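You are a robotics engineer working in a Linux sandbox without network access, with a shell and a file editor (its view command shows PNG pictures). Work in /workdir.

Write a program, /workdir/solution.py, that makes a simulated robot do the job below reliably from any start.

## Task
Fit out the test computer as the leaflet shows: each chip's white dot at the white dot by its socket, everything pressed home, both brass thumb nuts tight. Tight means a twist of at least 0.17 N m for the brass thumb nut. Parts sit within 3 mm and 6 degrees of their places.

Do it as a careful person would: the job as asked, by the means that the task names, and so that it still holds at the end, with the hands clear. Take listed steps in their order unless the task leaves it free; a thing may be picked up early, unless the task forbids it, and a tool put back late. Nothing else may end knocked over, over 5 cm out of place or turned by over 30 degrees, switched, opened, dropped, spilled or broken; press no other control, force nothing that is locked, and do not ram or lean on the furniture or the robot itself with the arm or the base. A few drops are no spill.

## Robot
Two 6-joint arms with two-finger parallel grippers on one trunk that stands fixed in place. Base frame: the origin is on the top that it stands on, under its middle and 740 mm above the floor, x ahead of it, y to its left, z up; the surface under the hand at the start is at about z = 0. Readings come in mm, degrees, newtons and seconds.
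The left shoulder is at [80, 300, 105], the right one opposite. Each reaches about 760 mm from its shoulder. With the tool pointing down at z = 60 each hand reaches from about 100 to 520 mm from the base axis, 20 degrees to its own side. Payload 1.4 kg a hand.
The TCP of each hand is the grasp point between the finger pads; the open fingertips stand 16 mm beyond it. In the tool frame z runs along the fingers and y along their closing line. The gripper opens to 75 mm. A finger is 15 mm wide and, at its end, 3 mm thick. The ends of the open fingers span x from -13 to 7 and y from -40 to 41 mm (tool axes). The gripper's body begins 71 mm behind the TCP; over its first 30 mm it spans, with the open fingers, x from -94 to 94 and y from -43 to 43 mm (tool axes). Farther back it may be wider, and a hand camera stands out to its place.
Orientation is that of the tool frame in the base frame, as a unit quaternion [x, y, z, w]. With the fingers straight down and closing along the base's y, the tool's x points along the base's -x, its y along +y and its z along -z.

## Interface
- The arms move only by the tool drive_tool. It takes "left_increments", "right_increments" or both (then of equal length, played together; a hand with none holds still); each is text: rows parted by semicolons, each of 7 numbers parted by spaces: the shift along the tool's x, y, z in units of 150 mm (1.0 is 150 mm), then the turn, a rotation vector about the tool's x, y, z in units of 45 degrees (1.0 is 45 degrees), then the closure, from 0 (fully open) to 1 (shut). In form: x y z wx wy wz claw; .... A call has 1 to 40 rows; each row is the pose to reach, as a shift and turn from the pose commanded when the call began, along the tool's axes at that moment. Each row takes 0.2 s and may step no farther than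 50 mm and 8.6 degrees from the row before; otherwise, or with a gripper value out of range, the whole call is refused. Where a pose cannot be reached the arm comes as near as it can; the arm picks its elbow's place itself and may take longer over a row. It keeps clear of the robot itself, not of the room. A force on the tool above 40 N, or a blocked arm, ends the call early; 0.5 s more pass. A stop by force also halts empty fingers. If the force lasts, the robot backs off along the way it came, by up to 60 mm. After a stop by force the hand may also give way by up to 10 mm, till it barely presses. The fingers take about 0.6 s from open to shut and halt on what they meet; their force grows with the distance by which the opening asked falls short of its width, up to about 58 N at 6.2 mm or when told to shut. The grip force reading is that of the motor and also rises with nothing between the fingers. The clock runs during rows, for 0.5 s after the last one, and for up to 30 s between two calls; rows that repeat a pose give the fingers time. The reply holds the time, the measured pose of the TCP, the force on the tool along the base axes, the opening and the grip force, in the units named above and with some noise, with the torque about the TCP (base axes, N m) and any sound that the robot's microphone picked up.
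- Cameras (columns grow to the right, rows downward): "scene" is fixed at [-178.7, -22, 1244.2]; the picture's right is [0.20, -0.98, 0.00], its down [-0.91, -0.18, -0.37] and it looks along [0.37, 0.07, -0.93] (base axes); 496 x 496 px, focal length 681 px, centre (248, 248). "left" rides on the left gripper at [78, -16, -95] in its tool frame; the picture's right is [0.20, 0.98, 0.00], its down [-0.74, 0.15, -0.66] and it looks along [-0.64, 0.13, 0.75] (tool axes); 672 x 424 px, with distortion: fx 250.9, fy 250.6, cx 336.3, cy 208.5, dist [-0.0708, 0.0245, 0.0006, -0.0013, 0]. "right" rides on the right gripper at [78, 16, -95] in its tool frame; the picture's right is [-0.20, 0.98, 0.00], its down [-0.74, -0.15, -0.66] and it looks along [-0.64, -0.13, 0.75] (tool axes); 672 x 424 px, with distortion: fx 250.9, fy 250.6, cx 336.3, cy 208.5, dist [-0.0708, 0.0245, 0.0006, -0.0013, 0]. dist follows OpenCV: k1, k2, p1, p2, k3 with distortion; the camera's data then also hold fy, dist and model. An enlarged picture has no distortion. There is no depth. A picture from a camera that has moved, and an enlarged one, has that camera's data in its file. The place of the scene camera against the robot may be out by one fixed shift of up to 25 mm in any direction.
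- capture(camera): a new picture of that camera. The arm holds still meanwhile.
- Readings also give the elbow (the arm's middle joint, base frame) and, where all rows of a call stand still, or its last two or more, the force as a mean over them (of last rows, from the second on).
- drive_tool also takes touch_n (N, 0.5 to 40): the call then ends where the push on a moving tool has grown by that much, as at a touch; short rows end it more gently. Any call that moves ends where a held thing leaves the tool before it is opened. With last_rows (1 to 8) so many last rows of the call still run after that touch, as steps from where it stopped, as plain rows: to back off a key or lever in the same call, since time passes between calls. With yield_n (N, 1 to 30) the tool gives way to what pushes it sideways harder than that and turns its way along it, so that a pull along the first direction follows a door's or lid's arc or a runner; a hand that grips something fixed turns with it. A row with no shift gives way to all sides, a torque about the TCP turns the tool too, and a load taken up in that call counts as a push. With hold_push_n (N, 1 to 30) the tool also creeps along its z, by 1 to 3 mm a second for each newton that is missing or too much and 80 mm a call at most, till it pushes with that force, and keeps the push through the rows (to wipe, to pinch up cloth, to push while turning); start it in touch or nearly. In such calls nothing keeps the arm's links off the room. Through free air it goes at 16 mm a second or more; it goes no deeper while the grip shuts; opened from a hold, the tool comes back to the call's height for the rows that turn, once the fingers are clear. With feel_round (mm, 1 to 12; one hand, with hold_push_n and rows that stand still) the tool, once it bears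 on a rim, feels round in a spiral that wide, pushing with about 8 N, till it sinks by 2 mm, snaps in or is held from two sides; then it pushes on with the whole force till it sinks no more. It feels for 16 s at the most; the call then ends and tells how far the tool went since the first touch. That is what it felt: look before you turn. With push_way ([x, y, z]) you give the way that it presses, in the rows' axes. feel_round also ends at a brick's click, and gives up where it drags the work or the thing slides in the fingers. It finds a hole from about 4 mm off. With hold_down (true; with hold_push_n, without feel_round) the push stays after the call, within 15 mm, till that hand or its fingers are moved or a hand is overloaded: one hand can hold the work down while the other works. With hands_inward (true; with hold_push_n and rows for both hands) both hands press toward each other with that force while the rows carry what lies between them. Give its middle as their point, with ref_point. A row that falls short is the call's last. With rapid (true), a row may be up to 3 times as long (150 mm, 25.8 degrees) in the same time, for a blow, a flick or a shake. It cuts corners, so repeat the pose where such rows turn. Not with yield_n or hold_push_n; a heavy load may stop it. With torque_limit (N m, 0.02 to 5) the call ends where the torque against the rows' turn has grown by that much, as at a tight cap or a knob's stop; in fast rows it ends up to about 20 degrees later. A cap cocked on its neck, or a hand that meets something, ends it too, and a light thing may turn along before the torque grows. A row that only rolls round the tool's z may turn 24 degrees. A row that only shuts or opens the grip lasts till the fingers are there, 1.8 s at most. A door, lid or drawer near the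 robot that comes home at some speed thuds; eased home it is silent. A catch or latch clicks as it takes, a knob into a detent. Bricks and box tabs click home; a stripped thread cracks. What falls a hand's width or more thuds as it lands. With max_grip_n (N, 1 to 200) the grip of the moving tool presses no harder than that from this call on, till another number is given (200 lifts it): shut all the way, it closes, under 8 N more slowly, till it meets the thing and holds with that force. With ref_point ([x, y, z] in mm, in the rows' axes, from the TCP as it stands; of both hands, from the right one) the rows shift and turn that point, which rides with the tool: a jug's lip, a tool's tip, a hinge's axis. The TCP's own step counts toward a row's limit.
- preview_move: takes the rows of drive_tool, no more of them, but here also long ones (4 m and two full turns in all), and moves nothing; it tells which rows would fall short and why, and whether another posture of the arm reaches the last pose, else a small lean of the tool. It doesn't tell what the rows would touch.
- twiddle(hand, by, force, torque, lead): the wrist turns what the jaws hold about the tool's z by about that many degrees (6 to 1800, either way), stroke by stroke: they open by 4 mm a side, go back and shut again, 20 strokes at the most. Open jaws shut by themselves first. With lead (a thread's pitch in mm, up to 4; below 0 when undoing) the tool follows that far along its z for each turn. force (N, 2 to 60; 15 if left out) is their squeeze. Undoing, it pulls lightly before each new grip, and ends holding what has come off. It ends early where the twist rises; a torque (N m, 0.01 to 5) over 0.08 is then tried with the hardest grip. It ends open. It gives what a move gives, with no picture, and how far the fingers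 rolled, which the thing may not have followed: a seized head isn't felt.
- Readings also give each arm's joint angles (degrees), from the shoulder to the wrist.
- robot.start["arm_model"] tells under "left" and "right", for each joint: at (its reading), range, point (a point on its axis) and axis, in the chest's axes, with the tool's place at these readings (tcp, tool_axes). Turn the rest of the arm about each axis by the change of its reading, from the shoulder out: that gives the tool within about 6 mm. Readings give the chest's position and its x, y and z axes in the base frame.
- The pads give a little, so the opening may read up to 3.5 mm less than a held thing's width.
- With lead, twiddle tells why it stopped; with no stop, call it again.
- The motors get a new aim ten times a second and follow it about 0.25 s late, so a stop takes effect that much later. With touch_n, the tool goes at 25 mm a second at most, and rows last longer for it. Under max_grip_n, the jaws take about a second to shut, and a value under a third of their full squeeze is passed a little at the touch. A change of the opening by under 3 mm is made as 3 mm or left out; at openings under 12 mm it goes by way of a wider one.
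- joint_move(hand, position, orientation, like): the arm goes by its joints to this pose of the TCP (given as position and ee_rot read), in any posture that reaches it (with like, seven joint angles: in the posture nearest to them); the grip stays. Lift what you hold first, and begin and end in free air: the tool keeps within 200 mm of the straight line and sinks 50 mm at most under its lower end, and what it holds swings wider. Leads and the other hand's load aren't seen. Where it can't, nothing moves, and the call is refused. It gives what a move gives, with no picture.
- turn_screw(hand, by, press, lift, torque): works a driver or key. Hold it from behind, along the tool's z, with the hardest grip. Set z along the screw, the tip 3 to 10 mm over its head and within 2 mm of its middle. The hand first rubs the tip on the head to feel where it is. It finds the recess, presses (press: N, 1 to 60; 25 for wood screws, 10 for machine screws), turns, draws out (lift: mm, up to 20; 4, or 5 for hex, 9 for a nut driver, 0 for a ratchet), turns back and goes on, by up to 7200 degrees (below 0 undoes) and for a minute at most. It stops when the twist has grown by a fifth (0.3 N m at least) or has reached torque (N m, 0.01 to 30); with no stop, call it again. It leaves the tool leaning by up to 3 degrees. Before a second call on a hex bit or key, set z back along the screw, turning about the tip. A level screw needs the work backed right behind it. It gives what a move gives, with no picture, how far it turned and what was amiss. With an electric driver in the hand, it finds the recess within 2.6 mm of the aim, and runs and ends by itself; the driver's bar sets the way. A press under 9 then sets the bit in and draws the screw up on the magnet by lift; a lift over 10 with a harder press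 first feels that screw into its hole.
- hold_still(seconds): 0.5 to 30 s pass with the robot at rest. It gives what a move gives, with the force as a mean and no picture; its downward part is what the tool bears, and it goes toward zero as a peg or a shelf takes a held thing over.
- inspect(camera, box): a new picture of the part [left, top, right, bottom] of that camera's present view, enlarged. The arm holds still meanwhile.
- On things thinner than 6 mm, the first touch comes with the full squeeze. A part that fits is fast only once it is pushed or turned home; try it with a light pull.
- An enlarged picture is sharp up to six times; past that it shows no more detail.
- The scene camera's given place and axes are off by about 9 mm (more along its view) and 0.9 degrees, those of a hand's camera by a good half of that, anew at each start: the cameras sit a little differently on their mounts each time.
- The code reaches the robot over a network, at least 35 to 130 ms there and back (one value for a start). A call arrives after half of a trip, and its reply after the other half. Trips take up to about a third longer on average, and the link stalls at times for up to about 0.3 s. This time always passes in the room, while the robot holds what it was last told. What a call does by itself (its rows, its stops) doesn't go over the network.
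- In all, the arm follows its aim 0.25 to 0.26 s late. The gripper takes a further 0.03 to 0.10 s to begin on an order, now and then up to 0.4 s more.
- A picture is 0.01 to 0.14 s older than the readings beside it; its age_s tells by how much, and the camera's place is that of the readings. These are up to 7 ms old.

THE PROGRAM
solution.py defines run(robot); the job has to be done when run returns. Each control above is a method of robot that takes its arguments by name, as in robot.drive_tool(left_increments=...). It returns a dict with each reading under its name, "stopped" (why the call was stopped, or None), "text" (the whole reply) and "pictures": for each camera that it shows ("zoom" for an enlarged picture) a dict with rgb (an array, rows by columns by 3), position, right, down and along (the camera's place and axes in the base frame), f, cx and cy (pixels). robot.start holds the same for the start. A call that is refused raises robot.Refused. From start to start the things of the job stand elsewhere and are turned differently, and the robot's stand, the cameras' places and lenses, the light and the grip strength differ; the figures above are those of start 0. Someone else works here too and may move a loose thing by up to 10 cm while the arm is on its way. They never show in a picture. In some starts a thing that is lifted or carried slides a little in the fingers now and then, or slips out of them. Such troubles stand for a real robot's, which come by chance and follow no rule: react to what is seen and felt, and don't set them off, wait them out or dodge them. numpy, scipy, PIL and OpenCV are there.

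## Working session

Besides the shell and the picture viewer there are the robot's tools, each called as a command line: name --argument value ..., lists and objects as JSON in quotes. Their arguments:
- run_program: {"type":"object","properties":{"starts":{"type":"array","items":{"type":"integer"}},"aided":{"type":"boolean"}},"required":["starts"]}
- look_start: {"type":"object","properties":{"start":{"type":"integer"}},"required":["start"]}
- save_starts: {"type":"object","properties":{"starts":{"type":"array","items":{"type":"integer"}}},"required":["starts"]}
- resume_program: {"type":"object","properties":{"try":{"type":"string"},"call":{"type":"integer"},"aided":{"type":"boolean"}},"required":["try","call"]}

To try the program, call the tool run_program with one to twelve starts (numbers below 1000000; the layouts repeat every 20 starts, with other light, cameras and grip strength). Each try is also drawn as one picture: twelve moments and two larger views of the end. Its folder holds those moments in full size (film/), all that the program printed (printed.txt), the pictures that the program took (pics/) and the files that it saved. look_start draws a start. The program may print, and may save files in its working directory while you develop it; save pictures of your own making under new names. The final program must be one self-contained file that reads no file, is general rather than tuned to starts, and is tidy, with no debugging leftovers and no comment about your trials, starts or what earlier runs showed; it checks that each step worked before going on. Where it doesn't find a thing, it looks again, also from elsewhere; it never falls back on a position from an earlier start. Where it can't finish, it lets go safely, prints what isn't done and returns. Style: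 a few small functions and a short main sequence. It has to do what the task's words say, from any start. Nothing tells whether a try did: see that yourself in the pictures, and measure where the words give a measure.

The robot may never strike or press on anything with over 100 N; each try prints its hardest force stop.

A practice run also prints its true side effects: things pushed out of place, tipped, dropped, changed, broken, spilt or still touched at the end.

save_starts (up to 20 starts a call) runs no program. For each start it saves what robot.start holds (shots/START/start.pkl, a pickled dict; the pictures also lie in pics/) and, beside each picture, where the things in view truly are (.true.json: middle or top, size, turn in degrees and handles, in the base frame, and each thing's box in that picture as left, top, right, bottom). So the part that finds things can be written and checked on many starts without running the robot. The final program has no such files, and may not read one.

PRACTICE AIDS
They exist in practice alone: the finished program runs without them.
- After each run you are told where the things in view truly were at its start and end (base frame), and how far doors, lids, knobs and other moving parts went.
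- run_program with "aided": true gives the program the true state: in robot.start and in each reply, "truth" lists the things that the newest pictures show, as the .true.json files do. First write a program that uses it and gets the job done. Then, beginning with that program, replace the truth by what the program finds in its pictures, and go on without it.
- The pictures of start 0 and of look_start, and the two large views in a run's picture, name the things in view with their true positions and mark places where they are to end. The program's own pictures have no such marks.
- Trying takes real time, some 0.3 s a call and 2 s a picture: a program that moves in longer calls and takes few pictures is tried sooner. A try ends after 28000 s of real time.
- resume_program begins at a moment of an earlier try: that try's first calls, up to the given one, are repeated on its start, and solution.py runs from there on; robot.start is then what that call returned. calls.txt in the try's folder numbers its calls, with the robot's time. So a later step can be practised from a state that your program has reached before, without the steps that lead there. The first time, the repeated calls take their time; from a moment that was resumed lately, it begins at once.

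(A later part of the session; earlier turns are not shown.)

```bash
cd /workdir; cat src/c_vision.py src/g_survey.py; cat summ.py lg.py feas.py t44.py
```

```text
# ---------------------------------------------------------------- seeing

DARK = 20.0


class Picture:
    """A picture without distortion, with the pose of its camera (x right, y down, z along the view)."""

    def __init__(self, data, tint=1.0):
        self.rgb, self.f = data["rgb"], data["f"]
        self.centre = np.array([data["cx"], data["cy"]]) - 0.5
        self.size = np.array(self.rgb.shape[1::-1])
        self.pose = pose(data["position"])
        self.pose[:3, :3] = Rotation.from_matrix(np.array([data["right"], data["down"], data["along"]]).T).as_matrix()
        self.given = self.pose
        self.log = np.log(cv2.GaussianBlur((self.rgb / tint).astype(np.float32), (0, 0), 0.8) + DARK)

    def pixels(self, points):
        local = carry(inv(self.pose), points)
        return self.f * local[..., :2] / np.maximum(local[..., 2:], 1) + self.centre

    def rays(self, pixels):
        return np.c_[(pixels - self.centre) / self.f, np.ones(len(pixels))] @ self.pose[:3, :3].T

    def holds(self, pixels, margin=3):
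        return np.all((pixels > margin) & (pixels < self.size - margin), axis=-1)

    def sample(self, pixels):
        return cv2.remap(self.log, pixels.astype(np.float32), None, cv2.INTER_LINEAR, borderMode=cv2.BORDER_REPLICATE)

    def frame(self, points):
        """A box of the picture's own proportions round these points, which shows up to 4.5 pixels a millimetre."""
        pixels = np.clip(self.pixels(points), 0, self.size)
        least = max(self.f / norm(np.mean(points, 0) - self.pose[:3, 3]) / 4.5, 1 / 6)
        span = self.size * min(max(*(np.ptp(pixels, axis=0) + 16) / self.size, least), 1)
        corner = np.clip((pixels.min(0) + pixels.max(0) - span) / 2, 0, self.size - span)
        return [int(value) for value in (*corner, *(corner + span))]


def cast(picture, pixels, things):
    """Depth, expected colour and shine, and number of the thing that shows at each pixel (-1 for the table)."""
    rays, eye = picture.rays(pixels), picture.pose[:3, 3]
    depth, paint, seen = np.full(len(rays), 1e4), np.tile(np.array(TABLE, float), (len(rays), 1)), np.full(len(rays), -1)
    for number, thing in enumerate(things):
        shape, local, origin = thing.shape, rays @ thing.pose[:3, :3], carry(inv(thing.pose), eye)
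        middles, radii = shape.bounds.mean(1) - origin, norm(np.ptp(shape.bounds, axis=1), axis=1) / 2
        near = (middles @ local.T) ** 2 >= np.outer((middles ** 2).sum(1) - radii ** 2, (local ** 2).sum(1))
        for index in np.flatnonzero(near.any(1)):
            rows, planes = np.flatnonzero(near[index]), shape.planes[index]
            slope = local[rows] @ planes[:, :3].T + 1e-12
            reach = -(planes[:, :3] @ origin + planes[:, 3]) / slope
            enter = np.where(slope < 0, reach, -np.inf)
            first, face = enter.max(1), enter.argmax(1)
            hit = (first > 0) & (first < np.where(slope > 0, reach, np.inf).min(1)) & (first < depth[rows])
            depth[rows[hit]], seen[rows[hit]], paint[rows[hit]] = first[hit], number, shape.paints[index]
            paint[rows[hit], :3] *= 0.55 + 0.45 * np.clip(planes[face[hit], :3] @ thing.pose[2, :3], 0, 1)[:, None]
    return depth, paint, seen


@dataclass
class Edges:
    """Edge points that ought to show: place, direction, the log colours on their two sides, whether they shine,
    and their worth, which is greater where few others run the same way."""
    points: np.ndarray
    tangents: np.ndarray
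    before: np.ndarray
    after: np.ndarray
    shiny: np.ndarray
    source: np.ndarray
    worth: np.ndarray


def across(picture, points, tangents):
    pixels = picture.pixels(points)
    along = picture.pixels(points + 0.1 * tangents) - pixels
    return pixels, along[:, ::-1] * [1, -1] / (norm(along, axis=1, keepdims=True) + 1e-9)


def visible_edges(picture, things, others, most=500):
    points, tangents, source = [], [], []
    for number, thing in enumerate(things):
        shape, eye = thing.shape, carry(inv(thing.pose), picture.pose[:3, 3])
        placed = carry(thing.pose, shape.points)
        rows = np.flatnonzero(((shape.faces @ np.r_[eye, 1]).max(1) > 0) & picture.holds(picture.pixels(placed), 6))
        points.append(placed[rows])
        tangents.append(shape.tangents[rows] @ thing.pose[:3, :3].T)
        source.append(np.c_[np.full(len(rows), number), rows])
    keep = slice(None, None, sum(map(len, points)) // (3 * most) + 1)
    points, tangents, source = (np.concatenate(part)[keep] for part in (points, tangents, source))
    pixels, normals = across(picture, points, tangents)
    depth, paint, _ = cast(picture, np.concatenate([pixels + k * normals for k in (-2.5, -0.3, 0.3, 2.5)]), things + others)
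    depth, colour, shiny = depth.reshape(4, -1), np.log(paint[:, :3] + DARK).reshape(4, -1, 3), paint[:, 3].reshape(4, -1).any(0)
    own = carry(inv(picture.pose), points)[:, 2]
    clean = (norm(colour[0] - colour[1], axis=1) < 0.25) & (norm(colour[2] - colour[3], axis=1) < 0.25)
    stands_out = norm(colour[2] - colour[1], axis=1) > np.where(shiny, 0.1, 0.4)
    shown = (depth[1:3].min(0) > own * (1 - 2 / picture.f) - 0.3) & clean & stands_out
    worth = ((normals[shown] @ normals[shown].T) ** 8).sum(1) ** -0.5
    return Edges(points[shown], tangents[shown], colour[1, shown], colour[2, shown], shiny[shown], source[shown],
                 worth * len(worth) / max(worth.sum(), 1e-9))


def hue(log_colour):
    return log_colour - log_colour.mean(-1, keepdims=True)


def edge_evidence(picture, edges, points, tangents, reach):
    """For each edge point: how well each step across it, out to reach pixels, looks like that edge."""
    pixels, normals = across(picture, points, tangents)
    strip = picture.sample(pixels[:, None] + normals[:, None] * np.arange(-reach - 3, reach + 4)[:, None])
    step = (edges.after - edges.before).astype(np.float32)
    step = hue(step) + (step - hue(step)) / (1 + (norm(hue(step), axis=1, keepdims=True) / 0.6) ** 4)
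    size, plain, hues = norm(step, axis=1, keepdims=True), np.exp(strip), hue(strip)
    slope, jump = (np.where(edges.shiny[:, None], norm(change, axis=2), np.einsum("nsc,nc->ns", change, step / size))
                   for change in (plain[:, 3:-1] - plain[:, 1:-3], strip[:, 5:-1] - strip[:, 1:-5]))
    wrong = (((hues[:, :-6] - hue(edges.before)[:, None]) ** 2).sum(2) + ((hues[:, 6:] - hue(edges.after)[:, None]) ** 2).sum(2))
    left, middle, right = slope[:, :-2], slope[:, 1:-1], slope[:, 2:]
    peak = (middle > left) & (middle >= right) & (middle > 0)
    offset = np.arange(-reach, reach + 1) + (left - right) / np.minimum(2 * (left - 2 * middle + right), -1e-6)
    strength = np.clip(jump / np.clip(0.5 * size, 0.25, 0.5), 0, 1) ** 2 * np.exp(-wrong / 0.3) * peak
    return pixels, normals, np.where(peak, offset, 0), strength


def best_shift(picture, edges, reach):
    """The shift in the picture, within reach pixels, at which the most edges are met."""
    _, normals, _, strength = edge_evidence(picture, edges, edges.points, edges.tangents, int(1.5 * reach) + 2)
    strength = cv2.dilate(strength.astype(np.float32), np.ones((1, 3 + 2 * (reach // 12)), np.uint8))
    steps = np.linspace(-reach, reach, min(2 * reach + 1, 25))
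    shifts = np.array(list(itertools.product(steps, steps)))
    columns = np.rint(normals @ shifts.T).astype(int) + strength.shape[1] // 2
    votes = edges.worth @ np.take_along_axis(strength, columns, 1) * (1 - 0.1 * norm(shifts, axis=1) / reach)
    return shifts[votes.argmax()]


@dataclass
class Fit:
    """A motion, the share of the edges that are then met, their number, and the motion's inverse covariance."""
    motion: np.ndarray
    score: float = 0.0
    count: int = 0
    weight: np.ndarray = None


def refine(picture, things, others, doubt, frame, step):
    """One descent of fit, from this step on."""
    prior, reach = np.diag(1 / doubt ** 2), 40
    for stage, span in enumerate((40, 12, 16, 10, 7, 5, 4, 3, 3, 2, 2)):
        if stage and span > reach:
            continue
        motion = frame @ pose(step[:3], step[3:]) @ inv(frame)
        if stage in (0, 1, 7):
            edges, base = visible_edges(picture, [Thing(t.shape, motion @ t.pose) for t in things], others), inv(motion)
            if len(edges.points) < 12:
                return Fit(np.eye(4))
        points, tangents = carry(motion @ base, edges.points), edges.tangents @ (motion @ base)[:3, :3].T
        normals, local = across(picture, points, tangents)[1], carry(inv(picture.pose), points)
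        pull = np.c_[normals, -(normals * local[:, :2]).sum(1) / local[:, 2]] * picture.f / local[:, 2:]
        pull = pull @ picture.pose[:3, :3].T @ frame[:3, :3]
        slopes = np.c_[pull, np.radians(np.cross(carry(inv(frame), points) - step[:3], pull))]
        if stage == 0:
            reach = int(np.clip(2.5 * np.percentile(norm(slopes * doubt, axis=1), 80), 4, 40))
        if stage < 2:
            span = min(span, reach)
            offset, strength = normals @ best_shift(picture, edges, span), np.ones(len(points))
        else:
            _, _, offset, strength = edge_evidence(picture, edges, points, tangents, span)
            choice = (strength * np.exp(-0.5 * (offset / (0.7 * span)) ** 2)).argmax(1)[:, None]
            offset, strength = (np.take_along_axis(a, choice, 1)[:, 0] for a in (offset, strength))
        change = np.zeros(6)
        for _ in range(4):
            miss = offset - slopes @ change
            trust = edges.worth * strength / (1 + (miss / (0.3 * span)) ** 2) ** (1 if span > 3 else 2) * min(1, 60 / len(miss)) / (0.25 * span) ** 2
            weight = slopes.T @ (slopes * trust[:, None])
            change = np.linalg.solve(weight + prior, slopes.T @ (offset * trust) - prior @ step)
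        step = step + change
    score = np.mean(edges.worth * (strength > 0.2) * (abs(miss) < 1.4)) - 0.002 * step @ prior @ step
    return Fit(frame @ pose(step[:3], step[3:]) @ inv(frame), score, len(miss), weight)


def fit(picture, things, others, doubt, frame=None, tries=1, enough=0.75):
    """The motion that lays things, as one body, over the picture; others may hide them or show behind them.

    doubt holds how far they may be off, in mm and degrees along the axes of frame (the first one's pose).
    """
    frame, doubt, best = things[0].pose if frame is None else frame, np.array(doubt, float), Fit(np.eye(4))
    for kick in np.random.default_rng(0).normal(size=(tries, 6)) * (np.arange(tries) > 0)[:, None]:
        best = max(best, refine(picture, things, others, doubt, frame, kick * doubt), key=lambda found: found.score)
        if best.score > enough:
            break
    return best


def likeness(log_colours, paint, spread=0.25):
    """From 0 to 1: how well these colours can be that paint, in light or shade."""
    difference = log_colours - np.log(np.array(paint[:3], np.float32) + DARK)
    return np.exp(-0.5 * ((hue(difference) ** 2).sum(-1) / spread ** 2 + (difference.mean(-1) / (0.7 + paint[3])) ** 2))


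def right_colour(picture, part, others):
    """Whether the top of a part's body shows, and looks more like its own paint than like that of a similar part."""
    low, high = part.shape.bounds[0]
    spots = low + (high - low) * np.random.default_rng(0).uniform((0.1, 0.1, 0.7), (0.9, 0.9, 1), (150, 3))
    pixels = picture.pixels(carry(part.pose, spots))
    shown = (cast(picture, pixels, [part] + others)[2] == 0) & picture.holds(pixels)
    if shown.mean() < 0.6:
        return False
    similar = [part.kind] + [kind for family in (CHIPS, CARDS) if part.kind in family for kind in family]
    paints = np.log(np.array([kind.shape.paints[0, :3] for kind in similar]) + DARK)
    misses = norm(hue(np.median(picture.sample(pixels[None, shown])[0], axis=0) - paints), axis=1)
    return misses[0] < misses.min() + 0.04


def spot(picture, shape, around, span, step, turn=90):
    """Likely places of a shape, best first, within span and turn of a pose: where a patch of the size
    and colour of its first solid stands out from what lies on its four sides."""
    (low, high), grid = shape.bounds[0], np.arange(-span, span, step)
    size = np.rint((high - low)[:2] / step / 2).astype(int) * 2 + 1
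    rim = max(size.min() // 8 * 2 + 1, 3)
    lattice = np.stack([*np.meshgrid(grid, grid), np.full((len(grid),) * 2, min(high[2] + 5, shape.bounds[..., 2].max()))], -1)
    pixels = picture.pixels(carry(around, lattice))
    colours = picture.sample(pixels)
    like = likeness(colours, shape.paints[0])
    like = np.where(picture.holds(pixels, 1), like / (like + 3 * likeness(colours, TABLE, 0.07) + 0.3), 0.3).astype(np.float32)
    yaws, scores = np.arange(-turn, turn, np.clip(240 / size.max(), 4, 20)), []
    for yaw in yaws:
        swivel = cv2.getRotationMatrix2D((span / step,) * 2, yaw, 1)
        turned, sides = cv2.warpAffine(like, swivel, like.shape), []
        for axis, patch in ((1, (rim, size[1])), (0, (size[0], rim))):
            beside, reach = cv2.blur(turned, patch), (size[1 - axis] + rim) // 2 + 1
            sides += [np.roll(beside, k, axis) for k in (-reach, reach)]
        score = cv2.blur(turned, size) - 0.3 * np.max(sides, 0) - 0.7 * np.mean(sides, 0)
        scores.append(cv2.warpAffine(score, swivel, like.shape, flags=cv2.WARP_INVERSE_MAP | cv2.INTER_LINEAR))
    best = np.max(scores, 0)
    while best.max() > 0:
        peak = np.unravel_index(best.argmax(), best.shape)
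        yaw = yaws[np.argmax([score[peak] for score in scores])]
        yield best[peak], around @ flat(*lattice[peak][:2], 0, yaw) @ flat(*-(low + high)[:2] / 2)
        best[norm(lattice - lattice[peak], axis=2) < 0.7 * step * np.sqrt(size.prod())] = 0


# ---------------------------------------------------------------- finding things

AREA = np.array([(u, v, 0) for u in range(-385, 386, 35) for v in range(-370, 191, 35)])
LOOKOUTS = np.array([(swing, *bend, pitch, yaw, roll) for swing, bend, pitch, yaw, roll in itertools.product(
    range(-140, 141, 20), ((-20, 85), (-15, 120), (0, 90), (15, 90), (25, 60), (35, 60)), (35, 60, 83), (70, 90, 110), (-100, -50, 0, 50, 100))])


def fitted_as(part):
    return FUSE if part.kind is LYING_FUSE else part.kind


def missing(cell):
    """The holders and kinds of parts that are yet to be found."""
    wanted = Counter(kind for kind, _ in SEATS) - Counter(map(fitted_as, cell.parts))
    return [shape for shape in (TRAY, RACK) if all(holder.shape is not shape for holder in cell.holders)] + list(wanted.elements())


def in_view(arm, cameras, points):
    """For each camera pose and point, from 0 to 1: how well the point shows past the fingers."""
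    offsets = points - cameras[:, None, :3, 3]
    x, y, z = np.moveaxis(offsets @ cameras[:, :3, :3], -1, 0)
    distance, (wide, high) = norm(offsets, axis=2), arm.lens.centre / arm.lens.f * 0.9
    shown = (abs(x) < wide * z) & (abs(y) < high * z) & ((y < -0.15 * z) | (abs(x) > 0.8 * z))
    return shown * np.clip((520 - distance) / 120, 0, 1) * np.clip(-offsets[..., 2] / distance / 0.2 - 2.8, 0, 1)
< truncated lines 266-272 >
...rue]
    return [pose(shift) @ part.pose for shift in sorted(shifts[np.diff(sunk.astype(int)) > 0], key=norm)]


def alone(relief, part):
    """Whether a part lies on the table, with nothing beside it that it could lean on."""
    return part.pose[2, 3] < 1 and relief.intrusion(carry(raised(part.pose, -part.pose[2, 3]), part.kind.skin), 1) <= MARGINS[1] + 2


def admit(cell, part):
    """Adds a part to the known ones, if such a one is missing and there is room for it."""
    if fitted_as(part) in missing(cell) and all(within(part, other, (0.5, 0.5, -1)).mean() < 0.1 for other in cell.parts):
        log("FOUND", part.kind.name, "stock" if part.holder else "loose", gap(np.eye(4), inv(part.holder.pose) @ part.pose if part.holder else part.pose))
        cell.parts.append(part)


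def middle_of(kind):
    return pose(kind.shape.bounds[0].mean(0))


def fit_holder(cell, arm, holder, doubt):
    picture = arm.look(corners_of(holder, 3 * doubt))
    found = fit(picture, [holder, Thing(COVER[holder.shape], holder.pose)], arm.hand(picture) + cell.things(holder),
                (doubt, doubt, 0.5, 0.3, 0.3, doubt * 0.6), tries=10, enough=0.8)
    return picture, found


def find_holder(cell, arm, holder, least):
    _, found = fit_holder(cell, arm, holder, 7)
    if found.score > least and found.count > 150:
        cell.shift(holder, found.motion)
        cell.holders.append(holder)


def find_stock(cell, arm, holder, least):
    """Looks for the missing parts in the places that this holder has for them."""
    picture, found = fit_holder(cell, arm, holder, 3)
    if found.score < 0.65 or found.count < 100:
        return
    picture.pose = cell.shift(holder, found.motion) @ inv(found.motion) @ picture.pose
    others, wanted = arm.hand(picture) + cell.things(), missing(cell)
    guesses = [Part(kind, holder.pose @ place, holder) for kind, place in STOCK[holder.shape] if kind in wanted]
    fits = [(fit(picture, [part], others, PLAY[holder.shape]), part) for part in guesses]
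    for found, part in sorted(fits, key=lambda pair: -pair[0].score):
        part.pose = found.motion @ part.pose
        if found.score > least and found.count > 40 and right_colour(picture, part, arm.hand(picture) + cell.things()):
            log("score", part.kind.name, found.score, found.count)
            admit(cell, part)


def fit_loose(cell, arm, picture, part, guesses):
    """Gives the part the pose that fits best, from guesses with their doubt and its frame, either way round.

    Tells the score, and by how much the other way round falls short of it."""
    others, middle, ways = arm.hand(picture) + cell.things(part), middle_of(part.kind), []
    for turn in (0, 180) if part.kind in (LYING_FUSE, *CHIPS) else (0,):
        fits = []
        for guess, doubt, frame in guesses:
            guess = guess @ middle @ flat(0, 0, 0, turn) @ inv(middle)
            found = fit(picture, [Thing(part.shape, guess)], others, doubt, frame, 8, 0.85)
            fits.append((found.score * (found.count > 25), found.motion @ guess))
        ways.append(max(fits, key=lambda pair: pair[0]))
    score, part.pose = max(ways, key=lambda pair: pair[0])
    log("score", part.kind.name, [round(way[0], 2) for way in ways], gap(np.eye(4), part.pose))
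    return score * right_colour(picture, part, others), abs(score - (min(way[0] for way in ways) if ways[1:] else 0))


def in_full_view(arm, picture, part):
    pixels = picture.pixels(carry(part.pose, part.kind.skin))
    return np.mean(picture.holds(pixels) & (cast(picture, pixels, arm.hand(picture))[2] < 0)) > 0.85


def find_loose(cell, arm, part, least):
    """Looks closely at a place where a part may lie: flat on the table, else on or against another thing."""
    picture, relief, middle = arm.look(corners_of(part, 15)), Relief(cell.things()), middle_of(part.kind)
    span, part.seen_from = 0.6 * np.ptp(part.kind.skin, axis=0).max() + 15, picture.pose[:3, 3]
    _, part.pose = next(spot(picture, part.shape, part.pose @ flat(*middle[:2, 3]), span, 0.7), (0, part.pose))
    if in_full_view(arm, picture, part):
        guesses = [(guess, (3, 3, 3, *[0.5 if alone(relief, Part(part.kind, guess)) else 12] * 2, 6), guess @ middle)
                   for guess in resting(relief, part, part.seen_from)[:3]]
        if fit_loose(cell, arm, picture, part, guesses)[0] > least - 0.2:
            part.pose = resting(relief, part, part.seen_from)[0]
            admit(cell, part)


def parallax(part, eyes):
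    """The sine of the angle between the first line of sight to a part and those from these places."""
    first, rays = part.seen_from - part.pose[:3, 3], eyes - part.pose[:3, 3]
    return norm(np.cross(first, rays), axis=-1) / norm(first) / norm(rays, axis=-1)


def confirm(cell, arm, part, least):
    """A second look at a loose part, from elsewhere, tells how far off along the first line of sight it lies."""
    picture, middle = arm.look(corners_of(part, 15)), part.pose @ middle_of(part.kind)
    if not in_full_view(arm, picture, part):
        return
    frame = pose(middle[:3, 3], Rotation.align_vectors([part.seen_from - middle[:3, 3]], [(0, 0, 1)])[0].as_rotvec(degrees=True))
    relief = Relief(cell.things(part))
    level = alone(relief, part)
    guess = (part.pose, (4, 4, 2, 0.5, 0.5, 4), middle) if level else (part.pose, (1.5, 1.5, 7, 8, 8, 8), frame)
    score, lead = fit_loose(cell, arm, picture, part, [guess])
    if score < least - 0.25:
        log("DROPPED", part.kind.name)
        cell.parts.remove(part)
        return
    rest = resting(relief, part, picture.pose[:3, 3])[0]
    part.pose = rest if level or part.pose[2, 3] - rest[2, 3] < 2.5 else part.pose
    part.seen_from = None if lead > 0.1 else picture.pose[:3, 3]
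    log("CONFIRMED", part.kind.name, level, gap(np.eye(4), part.pose))


def candidates(cell, arm, picture, shape, turn):
    """Likely places on the table that no known thing accounts for."""
    screens = arm.hand(picture) + [Thing(ROOM, cell.board.pose), Thing(STANDS, np.eye(4))]
    for score, place in itertools.islice(spot(picture, shape, cell.board.pose @ flat(0, -90), 480, 2, turn), 30):
        middle = carry(place, shape.bounds[0].mean(0))
        near = norm(carry(cell.board.pose, AREA) - middle, axis=1).min() < 35 and norm(middle - picture.pose[:3, 3]) < 520
        _, paint, (seen,) = cast(picture, picture.pixels(middle[None]), screens + cell.things())
        on_top = seen >= len(screens) and score > 0.3 and likeness(np.log(paint[0, :3] + DARK), shape.paints[0]) < 0.3
        if score > 0.15 and near and (seen < 0 or on_top):
            log("candidate", score, middle, seen)
            yield place


def unsure(cell):
    return [part for part in cell.parts if part.seen_from is not None]


def lacking(cell):
    """The known holders that may hold a missing part."""
    return [holder for holder in cell.holders if any(kind in missing(cell) for kind, _ in STOCK[holder.shape])]


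def search(cell, arm, least):
    """Looks for all that is missing in the present view; a fit has to have about the least score."""
    picture = arm.true_view(arm.robot.inspect(camera=arm.side, box=[0, 0, *map(int, arm.lens.size)])["pictures"]["zoom"])
    found = fit(picture, [cell.board], arm.hand(picture) + cell.things(cell.board), (2, 2, 2, 0.7, 0.7, 0.7), picture.pose, 4)
    if found.score > 0.5 and found.count > 60:
        arm.drift, picture.pose = inv(found.motion) @ arm.drift, inv(found.motion) @ picture.pose
    for shape in (RACK, TRAY):
        for place in itertools.islice(candidates(cell, arm, picture, shape, 45), 3 * (shape in missing(cell))):
            if shape in missing(cell):
                find_holder(cell, arm, Thing(shape, place), least)
    for holder in cell.holders:
        shown = in_view(arm, picture.pose[None], carry(holder.pose, holder.shape.points[::20])).mean()
        if shown > 0.3:
            find_stock(cell, arm, holder, least)
        if shown > 0.7:
            cell.searched.add(holder.shape)
    for part in unsure(cell):
        if in_view(arm, picture.pose[None], part.pose[None, :3, 3]) > 0.7 and parallax(part, picture.pose[:3, 3]) > 0.3:
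            confirm(cell, arm, part, least)
    for kind in (BAR, SINK, NUT, FUSE, *CHIPS * (TRAY in cell.searched)):
        loose = LYING_FUSE if kind is FUSE else kind
        for place in itertools.islice(candidates(cell, arm, picture, loose.shape, 90), 3 * (kind in missing(cell))):
            if kind in missing(cell):
                find_loose(cell, arm, Part(loose, place), least)


def survey(cell, enough, around):
    """Looks over the table from one place after another, first around this point, till enough() holds."""
    points = carry(cell.board.pose, AREA)
    need = 0.1 + np.exp(-(norm(points - around, axis=1) / 250) ** 2)
    lookouts = list(itertools.product(cell.arms, LOOKOUTS))
    cameras = np.concatenate([arm.forward(LOOKOUTS) @ arm.mount for arm in cell.arms])
    views, eyes, fresh = in_view(cell.arms[0], cameras, points), cameras[:, :3, 3], np.ones(len(cameras))
    for count in range(20):
        if enough() and not unsure(cell):
            return
        focus = sum(0.8 ** count * (norm(points - holder.pose[:3, 3], axis=1) < 100) for holder in lacking(cell))
        merit = views @ (need + focus) * (not enough())
        for part in unsure(cell):
            shown = in_view(cell.arms[0], cameras, corners_of(part, 15)).min(1) * np.clip(parallax(part, eyes) / 0.15 - 2, 0, 1)
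            merit += shown * 2000 / norm(eyes - part.pose[:3, 3], axis=1)
        merit *= fresh * np.repeat((1, 0.7) if cell.active.side == "right" else (1, 0.4), len(LOOKOUTS))
        relief = cell.relief()
        best = next(k for k in np.argsort(-merit) if intrusion(lookouts[k][0], lookouts[k][1][None], relief, OPENING, wide=True)[0] == 0)
        arm, joints = lookouts[best]
        fresh *= 1 - np.exp(-(norm(eyes - eyes[best], axis=1) / 30) ** 2)
        cell.take_up(arm)
        if cell.try_travel(arm, joints):
            log("LOOKOUT", arm.side, joints)
            search(cell, arm, max(0.8 - 0.02 * count, 0.6))
            need *= 1 - 0.75 * views[best]
import sys,glob,re
def num(l): return re.sub(r'(\d\.\d\d)\d+',r'\1',re.sub(r'\s+',' ',l)).replace('[ ','[')
for pat in sys.argv[1:]:
  for run in sorted(glob.glob('/workdir/runs/'+pat)):
    print('==',run.split('/')[-1]); cur=''
    for l in open(run+'/log.txt'):
        w=l.split()
        if len(w)<3: continue
        if w[2]=='STEP':
            if cur: print(cur)
            cur=f'{w[0]} #{w[3]} {w[4][:5]}'
        elif not cur: continue
        elif w[2]=='MOVE': cur+=' %s%s t%.0f'%('L' if ' left ' in l else 'R','' if 'True' in l else '(relay)',float(l.split('tilt')[1].split()[0]))
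        elif w[2]=='miss': cur+='.'
        elif w[2]=='pushed': cur+=' p%s=%.1f'%(w[3],float(w[4]))
        elif w[2]=='seen': cur+=' s%.1f(%.2f)'%(float(w[6]),float(w[5]))
        elif w[2]=='SLID': cur+=' SLID'
        elif w[2]=='stood': cur+=' stood%.0f'%float(w[3])
        elif w[2]=='stroke': cur+=' stroke%s..%s'%(w[3],w[4])
        elif w[2]=='tighten': cur+=' T%.2f'%float(w[6])
        elif w[2]=='TROUBLE': cur+=' !!@%s %s'%(w[0],' '.join(w[3:]))
        elif w[2]=='REPLY': cur+=' <%s@%s>'%(l.split('|')[1].strip()[:30],w[0])
        elif w[2]=='NO': cur+=' NOROUTE@'+w[0]
        elif w[2]=='LOOKOUT': cur+=' look'
    print(cur)
import sys,re,glob
run=glob.glob('/workdir/runs/'+sys.argv[1])[0]; a,b=int(sys.argv[2]),int(sys.argv[3]); skip=sys.argv[4].split(',') if len(sys.argv)>4 else []
for l in open(run+'/log.txt'):
    w=l.split()
    if w and w[0].isdigit() and a<=int(w[0])<=b and not any(s in l for s in skip):
        l=re.sub(r'(\d\.\d\d)\d+',r'\1',re.sub(r'\s+',' ',' '.join([w[0]]+w[2:]))).replace('[ ','[').replace('. ',' ').replace('.]',']'); print(l[:200])
from dev import *
import sys
G['log']=lambda *a:None
def tilt(g): return turn_of(flat(0,0,0,90-heading(g[:,1]))@g@pose(turn=(0,180,0)))[1]
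def load(run):
    f=sorted(glob.glob(run+'/cell_*.pkl'),key=lambda f:int(f.split('_')[-1][:-4]))
    cell=undump(run,os.path.basename(f[1 if '040' in run else 0])); cell.active=cell.arms[0]; cell.setbacks=0; cell.chance=np.random.default_rng(0); return cell
if __name__=='__main__':
 for run in sorted(sum([glob.glob(f'runs/{a}') for a in sys.argv[1:]],[])):
    cell=load(run); o=[]; t=time.time()
    for i,(kind,place) in enumerate(SEATS[:int(os.environ.get('N',18))]):
        seat=cell.board.pose@place; s=kind.name[:3]+':'
        if i<int(os.environ.get('M',0)):
            p=next(p for p in cell.parts if fitted_as(p) is kind and p.holder is not cell.board); p.kind=kind; p.pose=seat; p.holder=cell.board; continue
        try:
            if kind is FUSE and needs_regrip(cell,place):
                move,direct=choose(cell,kind,cell.board.pose@FUSE_PLACES[1]); s+=f'lodge{direct}{move.cost:.0f}>'; move.part.kind=FUSE; move.part.pose=raised(move.goal,3)
            for k in range(3):
                move,direct=choose(cell,kind,seat); J=move.arm.inverse(np.array([move.start@move.grip,move.goal@move.hold])); room=elbow_room(move.arm,J,move.width+10)
                s+=f"{move.arm.side[0]}{move.cost:.0f}/{tilt(move.grip):.0f}{'*' if abs(move.grip[1,1])<.99 else ''}"+(f"/{tilt(move.hold):.0f}" if kind is FUSE and direct else '')+(f"(r{room[0]:.0f},{room[1]:.0f})" if room.min()<12 else '')
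                if direct: break
                s+='>'; move.part.pose=move.goal; move.part.holder=None
            p=move.part; p.kind=kind; p.pose=move.goal; p.holder=cell.board
        except (Trouble,ValueError) as e: s+='FAIL'
        o.append(s)
    print(run[5:],' '.join(o),'%.0fs'%(time.time()-t),flush=True)
from feas import *
def why(cell,part,skews=(0,90,-25,25,65,115),top=4):
    relief=cell.relief(part); L=[]
    for arm in cell.arms:
      for skew in skews:
        by_ends,middle=skew>45,flat(*part.kind.middle); puts,costs=grips(part.kind,by_ends)
        takes=middle@flat(0,0,0,skew-90*by_ends)@inv(middle)@puts; width=abs(flat(0,0,0,skew)[:2,1])@(part.kind.length,part.kind.width)
        if width>62: continue
        for take,c in zip(takes,costs):
            T=np.array([part.pose@flat(0,0,h)@take for h in (0,12,24)]); J=arm.inverse(T); sl=arm.slack(J).min()
            if sl<-20: continue
            i=intrusion(arm,J,relief,width+10).max(); r=elbow_room(arm,J,width+10).min()
            L.append((max(2-sl,0)*2+max(i,0),arm.side,skew,int(round(tilt(take))),c>5.5,round(sl,1),round(i,1),round(r,1),J[0].round(0)))
    for l in sorted(L,key=lambda l:l[0])[:top]: print('    ',*l[1:])
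if __name__=='__main__':
  for run,kind in (('041_start10',LYING_FUSE),('041_start11',LYING_FUSE),('041_start15',SINK),('041_start9',LYING_FUSE),('040_start0',LYING_FUSE)):
    cell=load('runs/'+run); print(run,cell.arms[0].limits.tolist())
    for p in cell.parts:
        if p.kind is kind: print('  ',gap(np.eye(4),p.pose)); why(cell,p)
```

```bash
cd /workdir; python summ.py '055_*' | grep -v "#[0-4] .* s0.[0-9]([0-9.]*)$" | cut -c1-700
```

```text
== 055_start0
241 #4 clock R t-38 NOROUTE@243 !!@243 Trouble('there is no clear way') R t-38 NOROUTE@246 !!@246 Trouble('there is no clear way') R t-38 NOROUTE@249 !!@249 Trouble('there is no clear way') R t-38 NOROUTE@252 !!@252 Trouble('there is no clear way') L(relay) t-0 L t-0... s0.7(0.83) s1.5(0.85) s-0.1(0.86)
309 #5 fuse L t-38 SLID stood8 SLID.. SLID p20=3.8 p27=2.9.... p20=7.7 p27=7.8.... p20=7.8 p27=8.2....... p20=8.9 p27=8.5....... p20=9.3 <stopped in row 13 (left hand):@470> p27=7.3....... !!@508 Trouble("the fuse can't be lined up") <stopped in row 1 (left hand): @513> look look look L t15 stood-11. SLID. p20=-0.9 s0.2(0.69)
566 #6 fuse L(relay) t30 <None@573> !!@574 Trouble('the fingers do not get round the fuse') !!@576 Trouble('no fuse lies where it can be taken') !!@578 Trouble('no fuse lies where it can be taken') !!@580 Trouble('no fuse lies where it can be taken') !!@582 Trouble('no fuse lies where it can be taken') !!@584 Trouble('no fuse lies where it can be taken')
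== 055_start10
120 #0 proce L t-0.. s0.5(0.85) s-0.1(0.84)
149 #1 video L t-0... s-0.1(1.00) s-0.1(1.00)
276 #5 fuse L t-38 stood7 SLID.. p20=1.3 p27=-0.3 s1.7(0.90) !!@320 Trouble('the fuse is not home') L t-0.. p20=-2.2 s-0.7(0.86)
343 #6 fuse L t15 !!@352 Lost('the fuse is not where it was') look look look look !!@368 Trouble('no fuse lies where it can be taken') !!@370 Trouble('no fuse lies where it can be taken') !!@372 Trouble('no fuse lies where it can be taken') !!@374 Trouble('no fuse lies where it can be taken') !!@376 Trouble('no fuse lies where it can be taken')
== 055_start11
105 #0 proce L t-0... s0.7(0.89) s-0.2(0.78)
276 #5 fuse L(relay) t20 L t-38 SLID stood5.. p20=1.2 p27=0.2 s0.8(0.92)
336 #6 fuse L(relay) t15 NOROUTE@348 !!@348 Trouble('there is no clear way') NOROUTE@349 SLID. SLID...... !!@385 Trouble("the fuse can't be lined up") L t-30 !!@402 Lost('the fuse is not where it was') look look L t-30 !!@421 Lost('the fuse is not where it was') look look L(relay) t-30 !!@440 Lost('the fuse is not where it was') look look L(relay) t-30 !!@459 Lost('the fuse is not where it was') look look
== 055_start15
95 #0 proce L t-0... s0.4(0.91) s-0.2(0.93)
262 #5 fuse L t-38 SLID stood8. SLID.. p20=-1.2 s0.3(0.93)
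309 #6 fuse L(relay) t-38 !!@318 Lost('the fuse is not where it was') look look L(relay) t-20 L t-38 SLID stood-2.. p20=-0.8 s0.8(0.88)
381 #7 heat L t30 <None@385> !!@385 Trouble('the hand met something') L(relay) t30 <None@398> !!@399 Trouble('the fingers do not get round the heat sink') L(relay) t30 <None@407> !!@407 Trouble('the hand met something') L(relay) t30 <None@418> !!@419 Trouble('the fingers do not get round the heat sink') L(relay) t30 <None@427> !!@427 Trouble('the hand met something') L(relay) t30 <None@437> L t-0... s0.4(0.77) s2.4(0.84) s2.0(0.84) !!@485 Trouble('the heat sink is not home')
== 055_start19
274 #5 fuse L t-38 stood-13.... p2=4.1 s-0.3(0.11) s0.1(0.04) s0.0(0.00) s0.0(0.00) !!@326 Lost('the fuse is not where it was') look look !!@335 Trouble('no fuse lies where it can be taken') !!@337 Trouble('no fuse lies where it can be taken') !!@339 Trouble('no fuse lies where it can be taken') !!@341 Trouble('no fuse lies where it can be taken') !!@343 Trouble('no fuse lies where it can be taken')
== 055_start9
254 #5 fuse L(relay) t30 <None@260> !!@260 Trouble('the hand met something') L(relay) t30 <None@266> !!@266 Trouble('the hand met something') L(relay) t30 <None@272> !!@272 Trouble('the hand met something') L(relay) t30 <None@278> !!@278 Trouble('the hand met something') L(relay) t30 <None@284> !!@284 Trouble('the hand met something') L(relay) t30 <None@290> !!@290 Trouble('the hand met something')
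```

```bash
cd /workdir; python lg.py 055_start0 318 410 fit# | cut -c1-170 | awk '!/held/ || NR%2==0' | head -90
```

```text
318 gripped [-1.53 0 -1.22 -0 1.08 0 ] 17.6
319 held [-9 5 2] tilt 90 est 1 w 17.6 F [0.2 0.2 -0.8]
321 SLID 0.59 0.79
323 held [-8 3 1] tilt 62 est 62 w 18.4 F [0.1 -0.3 0.1]
324 wipe 9 [-12.41 -0.95 -21.52] [-2.3 1.7 -1 ] 7.6 18.4 [([306.0, 96.0, 53.0], [46.0, 60.0], -149.0, 60)]
325 wipe 12 [-12.65 -1.03 -19.84] [-2.5 2.6 -1.6] 7.1 18.4 [([306.0, 96.0, 54.0], [47.0, 61.0], -149.0, 59)]
326 wipe 15 [-12.59 -1.1 -17.65] [-2.8 3.5 -2 ] 6.5 18.4 [([306.0, 96.0, 56.0], [49.0, 64.0], -149.0, 59)]
327 wipe 18 [-12.46 -1.25 -14.16] [-2.9 3.3 -1.7] 6.8 18.4 [([306.0, 95.0, 59.0], [52.0, 67.0], -149.0, 58)]
328 wipe 21 [-12.51 -1.39 -11.56] [-2.4 3.4 -1.1] 7.3 18.4 [([306.0, 95.0, 62.0], [55.0, 70.0], -149.0, 56)]
329 wipe 24 [-12.08 -1.4 -9.16] [-3.4 4.2 -2.2] 7.0 18.4 [([306.0, 95.0, 64.0], [56.0, 72.0], -149.0, 53)]
330 wipe 27 [-11.32 -1.68 -5.96] [-2.8 4.5 -2.7] 6.8 18.4 [([306.0, 95.0, 67.0], [59.0, 75.0], -149.0, 48)]
331 wipe 30 [-8.95 -1.87 -2.26] [-2.3 3.3 -2 ] 6.1 18.7 [([307.0, 94.0, 70.0], [61.0, 79.0], -150.0, 37)]
332 wipe 33 [-4.04 -1.46 0.42] [-0.4 3.2 0 ] 4.4 18.7 [([308.0, 92.0, 72.0], [62.0, 82.0], -150.0, 19)]
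333 wipe 36 [-3.27 -1.3 0.81] [-2.4 3.4 -1.5] 4.5 18.7 [([308.0, 92.0, 73.0], [63.0, 82.0], -150.0, 14)]
334 wipe 39 [-1.56 -1.47 1.2 ] [-4.6 5.3 -3.1] 4.7 18.7 [([308.0, 91.0, 73.0], [63.0, 83.0], -150.0, 4)]
335 wipe 42 [-0.57 -1.67 1.69] [-2.7 5.4 -0.7] 4.2 18.7 [([308.0, 91.0, 74.0], [64.0, 83.0], -150.0, 0)]
337 held [-11 9 -1] tilt 4 est 61 w 17.6 F [0.8 -1.7 0.6]
338 stood 7.95 [-1.21 -0.08 -1.54 0.57 -2.04 0.39] 0.63 [([308.0, 91.0, 74.0], [64.0, 84.0], -151.0, 4)]
339 held [-8 2 2] tilt 5 est 2 w 17.6 F [1.4 -1.3 0.4]
341 SLID 0.54 0.67
341 miss [-2 0.04 -9.35 -0.05 2.94 0.59] in hand [-0 0 0 -0 0 0]
342 held [-7 1 3] tilt 1 est 0 w 17.6 F [-0.3 -0.8 0.9]
344 miss [0.17 -0.04 -0.35 -0.03 -0.26 -0.02] in hand [0.17 0.01 0.14 0.08 0 0.07]
346 held [-8 1 5] tilt 4 est 1 w 17.6 F [-2.4 -0.3 22.5]
348 SLID 0.65 0.90
348 pushed 20 3.83 [1.2 0.36 3.67 0.42 -4.58 -0.43] [-1.9 -1.2 3.9]
349 held [-7 -1 8] tilt 5 est 5 w 17.6 F [-3.2 -0.7 26.1]
351 pushed 27 2.92 [1.24 0.58 2.75 1.03 -5.01 -0.21] [-3.2 0 3.7]
353 miss [-0.46 -1.72 1.2 -1.19 4.06 0.18] in hand [-0.04 0.17 -0.02 0.53 0.09 -0.04]
355 held [-6 2 3] tilt 1 est 1 w 17.6 F [-0.8 1.2 1.7]
357 held [-6 1 4] tilt 1 est 1 w 17.6 F [0.5 -0.3 3.6]
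358 miss [-0.96 0.66 -1.92 1.32 -0.24 -0.39] in hand [0.36 -0.01 0.21 -0.68 -0.1 -0.11]
359 held [-6 1 4] tilt 1 est 1 w 17.6 F [-0.7 0.4 2.8]
361 held [-5 2 4] tilt 1 est 1 w 17.6 F [0.5 -0.1 5.4]
363 miss [1.15 0.29 -0.65 -0.84 -0.53 -0.15] in hand [0.31 0.34 0.27 0.31 0.05 0.13]
365 miss [-0.07 0.05 -0.72 -0.07 0.14 -0.25] in hand [0.42 0.33 0.28 0.45 0.01 0.18]
367 held [-6 0 8] tilt 5 est 5 w 17.6 F [-8.4 -1.6 25.6]
369 pushed 20 7.74 [3.78 1.88 7.64 1.19 -3.04 0.14] [-2.9 -0.8 11 ]
371 held [-7 2 3] tilt 3 est 3 w 17.6 F [-4 1.5 9.2]
372 pushed 27 7.76 [3.78 1.56 7.65 1.11 -3.14 0.15] [-4 1.5 9.2]
373 held [-7 1 3] tilt 1 est 1 w 17.6 F [-3.4 2.2 1.6]
374 miss [-1.5 0.14 1.34 -0.41 1.66 0.01] in hand [0.25 0.27 0.12 0.38 0.04 0.17]
375 held [-6 2 3] tilt 0 est 0 w 17.6 F [-1.6 1.4 3.8]
377 held [-7 1 3] tilt 1 est 1 w 17.6 F [-1.4 0.4 5.4]
379 miss [-0.08 -0.56 -1.81 0.03 -0.13 -0.02] in hand [0.44 0.31 0.19 0.41 -0.03 0.07]
381 held [-7 1 4] tilt 1 est 0 w 17.6 F [-1.6 1.1 7.1]
383 held [-6 2 4] tilt 1 est 0 w 17.6 F [-0.2 -1.1 8.7]
384 miss [-0.62 -0.63 -1.11 0.23 0.07 -0.09] in hand [0.07 0.05 0.08 0.06 0.04 0.07]
385 held [-6 1 3] tilt 1 est 0 w 17.6 F [-1.2 -0.3 7.3]
387 miss [-0.09 -0.32 -0.92 -0.17 0.23 -0.25] in hand [0.01 0.19 -0.02 0.29 -0.02 0.16]
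389 held [-6 -1 9] tilt 5 est 5 w 17.6 F [-8.8 -1.8 27.8]
391 pushed 20 7.79 [3.54 3.39 7.69 1.47 -2.83 -0.12] [-6 2.6 13.8]
393 held [-6 2 4] tilt 3 est 2 w 17.6 F [-5.1 0.9 14 ]
394 pushed 27 8.21 [3.27 2.49 8.11 1.32 -2.8 0.32] [-5.1 0.9 14 ]
395 held [-6 1 4] tilt 2 est 2 w 17.6 F [-3.2 3.3 4.8]
396 miss [-2.16 -2.61 1.89 -1.01 2.01 -0.36] in hand [0.35 0.33 0.11 0.18 -0.14 0.2 ]
397 held [-6 2 4] tilt 1 est 1 w 17.6 F [-1 0.7 7.8]
399 held [-6 2 4] tilt 1 est 1 w 17.6 F [-1.2 2.1 7.2]
401 miss [1.07 -1.64 -1.57 -0.37 -0.44 -0.12] in hand [0.28 0.25 0.25 0.33 0.01 0.21]
403 held [-6 2 4] tilt 1 est 1 w 17.6 F [-0.7 -0.8 8.2]
405 held [-5 2 3] tilt 1 est 0 w 17.6 F [-1.2 0.4 8.5]
406 miss [0.4 -1.8 -0.79 -0.22 0.06 0.02] in hand [0.33 0.37 0.23 0.42 -0.01 0.14]
407 held [-6 2 3] tilt 1 est 0 w 17.6 F [0.2 -0.7 9.6]
409 held [-5 2 3] tilt 1 est 1 w 17.6 F [0.2 -0.6 8.5]
```

```bash
cd /workdir; python lg.py 055_start19 285 322 fit# | cut -c1-170 | head -70
```

```text
285 held [-5 -7 4] tilt 41 est 39 w 17.6 F [-1 0 0.3]
287 held [-4 -7 4] tilt 40 est 39 w 17.6 F [0 -0.1 0.8]
288 held [-4 -7 4] tilt 40 est 39 w 17.6 F [-1.4 0.2 0.5]
289 held [-4 -7 3] tilt 41 est 39 w 18.3 F [1.1 1 1 ]
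290 held [-3 -8 3] tilt 38 est 38 w 18.3 F [0.5 -2.5 -1.4]
290 wipe 9 [-6.48 0.98 -20.66] [0.5 -2.5 -1.4] 6.1 18.3 [([267.0, 326.0, 53.0], [44.0, 62.0], 30.0, 38)]
291 held [-3 -8 4] tilt 35 est 38 w 18.3 F [1.2 -2 -1.4]
291 wipe 12 [-5.76 1.06 -18.45] [1.2 -2 -1.4] 6.3 18.3 [([267.0, 327.0, 56.0], [46.0, 65.0], 30.0, 35)]
292 held [-3 -9 4] tilt 25 est 38 w 18.6 F [0.5 -1.9 -0.8]
292 wipe 15 [-3.38 0.86 -14.98] [0.5 -1.9 -0.8] 5.1 18.6 [([266.0, 328.0, 59.0], [49.0, 68.0], 30.0, 25)]
293 held [-1 -10 4] tilt 18 est 38 w 18.6 F [2.2 -2.5 -1.7]
293 wipe 18 [-1.57 1.17 -12.06] [2.2 -2.5 -1.7] 5.0 18.6 [([266.0, 328.0, 62.0], [52.0, 72.0], 30.0, 18)]
294 held [-0 -12 3] tilt 0 est 37 w 18.6 F [0.8 -3.5 -1.7]
294 wipe 21 [1.69 1.78 -8.32] [0.8 -3.5 -1.7] 4.8 18.6 [([265.0, 329.0, 65.0], [56.0, 75.0], 30.0, 0)]
295 held [-1 -13 3] tilt 0 est 37 w 18.6 F [1.3 -3.8 -2.3]
295 wipe 24 [1.81 2.07 -4.3 ] [1.3 -3.8 -2.3] 5.0 18.6 [([264.0, 328.0, 69.0], [60.0, 79.0], 30.0, 0)]
296 held [-1 -13 4] tilt 0 est 36 w 17.8 F [1.3 -4.1 -2.2]
297 held [-1 -11 3] tilt 1 est 38 w 17.8 F [1 0.4 -1.8]
298 stood -13.02 [-0.08 -0.72 -2.28 1.3 -3.02 0.27] 0.91 [([265.0, 329.0, 76.0], [67.0, 86.0], 31.0, 1)]
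299 held [-3 -7 3] tilt 2 est 2 w 17.8 F [-1.3 0.5 -0.6]
300 held [-5 -5 1] tilt 2 est 0 w 17.8 F [-2.8 0.9 -0.2]
301 miss [-2.72 0.44 -9.06 -0.02 0.52 -0.42] in hand [-0.64 -1.2 -0.17 -0.08 0.15 -0.13]
302 held [-4 -4 2] tilt 2 est 0 w 17.8 F [0.5 0.5 1.2]
303 held [-4 -5 2] tilt 2 est 0 w 17.8 F [-1.6 0.9 -0.2]
304 miss [-0.25 0.7 0.92 -0.17 0.64 0.12] in hand [-0.12 -0.82 -0.07 -0.04 -0.05 0.06]
305 held [-5 -5 1] tilt 2 est 1 w 17.8 F [0.4 0 0.7]
306 held [-4 -5 2] tilt 2 est 1 w 17.8 F [0.2 0.2 0.8]
307 held [-5 -4 2] tilt 2 est 1 w 17.8 F [0.2 0.6 0.6]
308 miss [0.59 -0.65 0.49 0.25 0.24 0.09] in hand [-0.21 -0.81 -0.08 -0.23 -0.02 0.05]
309 held [-4 -4 2] tilt 2 est 1 w 17.8 F [0.3 0.6 0.7]
310 held [-5 -4 2] tilt 2 est 1 w 17.8 F [-0.5 0.4 1.4]
311 held [-4 -4 2] tilt 2 est 1 w 17.8 F [0.3 -0.1 -0.1]
312 miss [-0.5 -0.1 -0.23 -0.61 -0.07 -0.11] in hand [-0.31 -0.66 -0.1 0.26 -0.02 0 ]
313 held [-4 -4 2] tilt 2 est 1 w 17.8 F [2.3 0.7 6.3]
314 held [-5 -4 3] tilt 2 est 1 w 17.8 F [1.8 0.3 7.5]
315 held [-4 -4 2] tilt 2 est 1 w 17.8 F [2 0.5 6.7]
316 pushed 2 4.10 [0.37 -0.24 4.1 0.92 -0.28 -0.18] [2 0.5 6.7]
319 seen at seat 0.11 -0.27 [-0.02 -0.02 -0.28 0.02 -0.08 -0 ]
321 seen at seat 0.03 0.06 [0.06 -0.03 0.06 0.04 0.09 0 ]
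```

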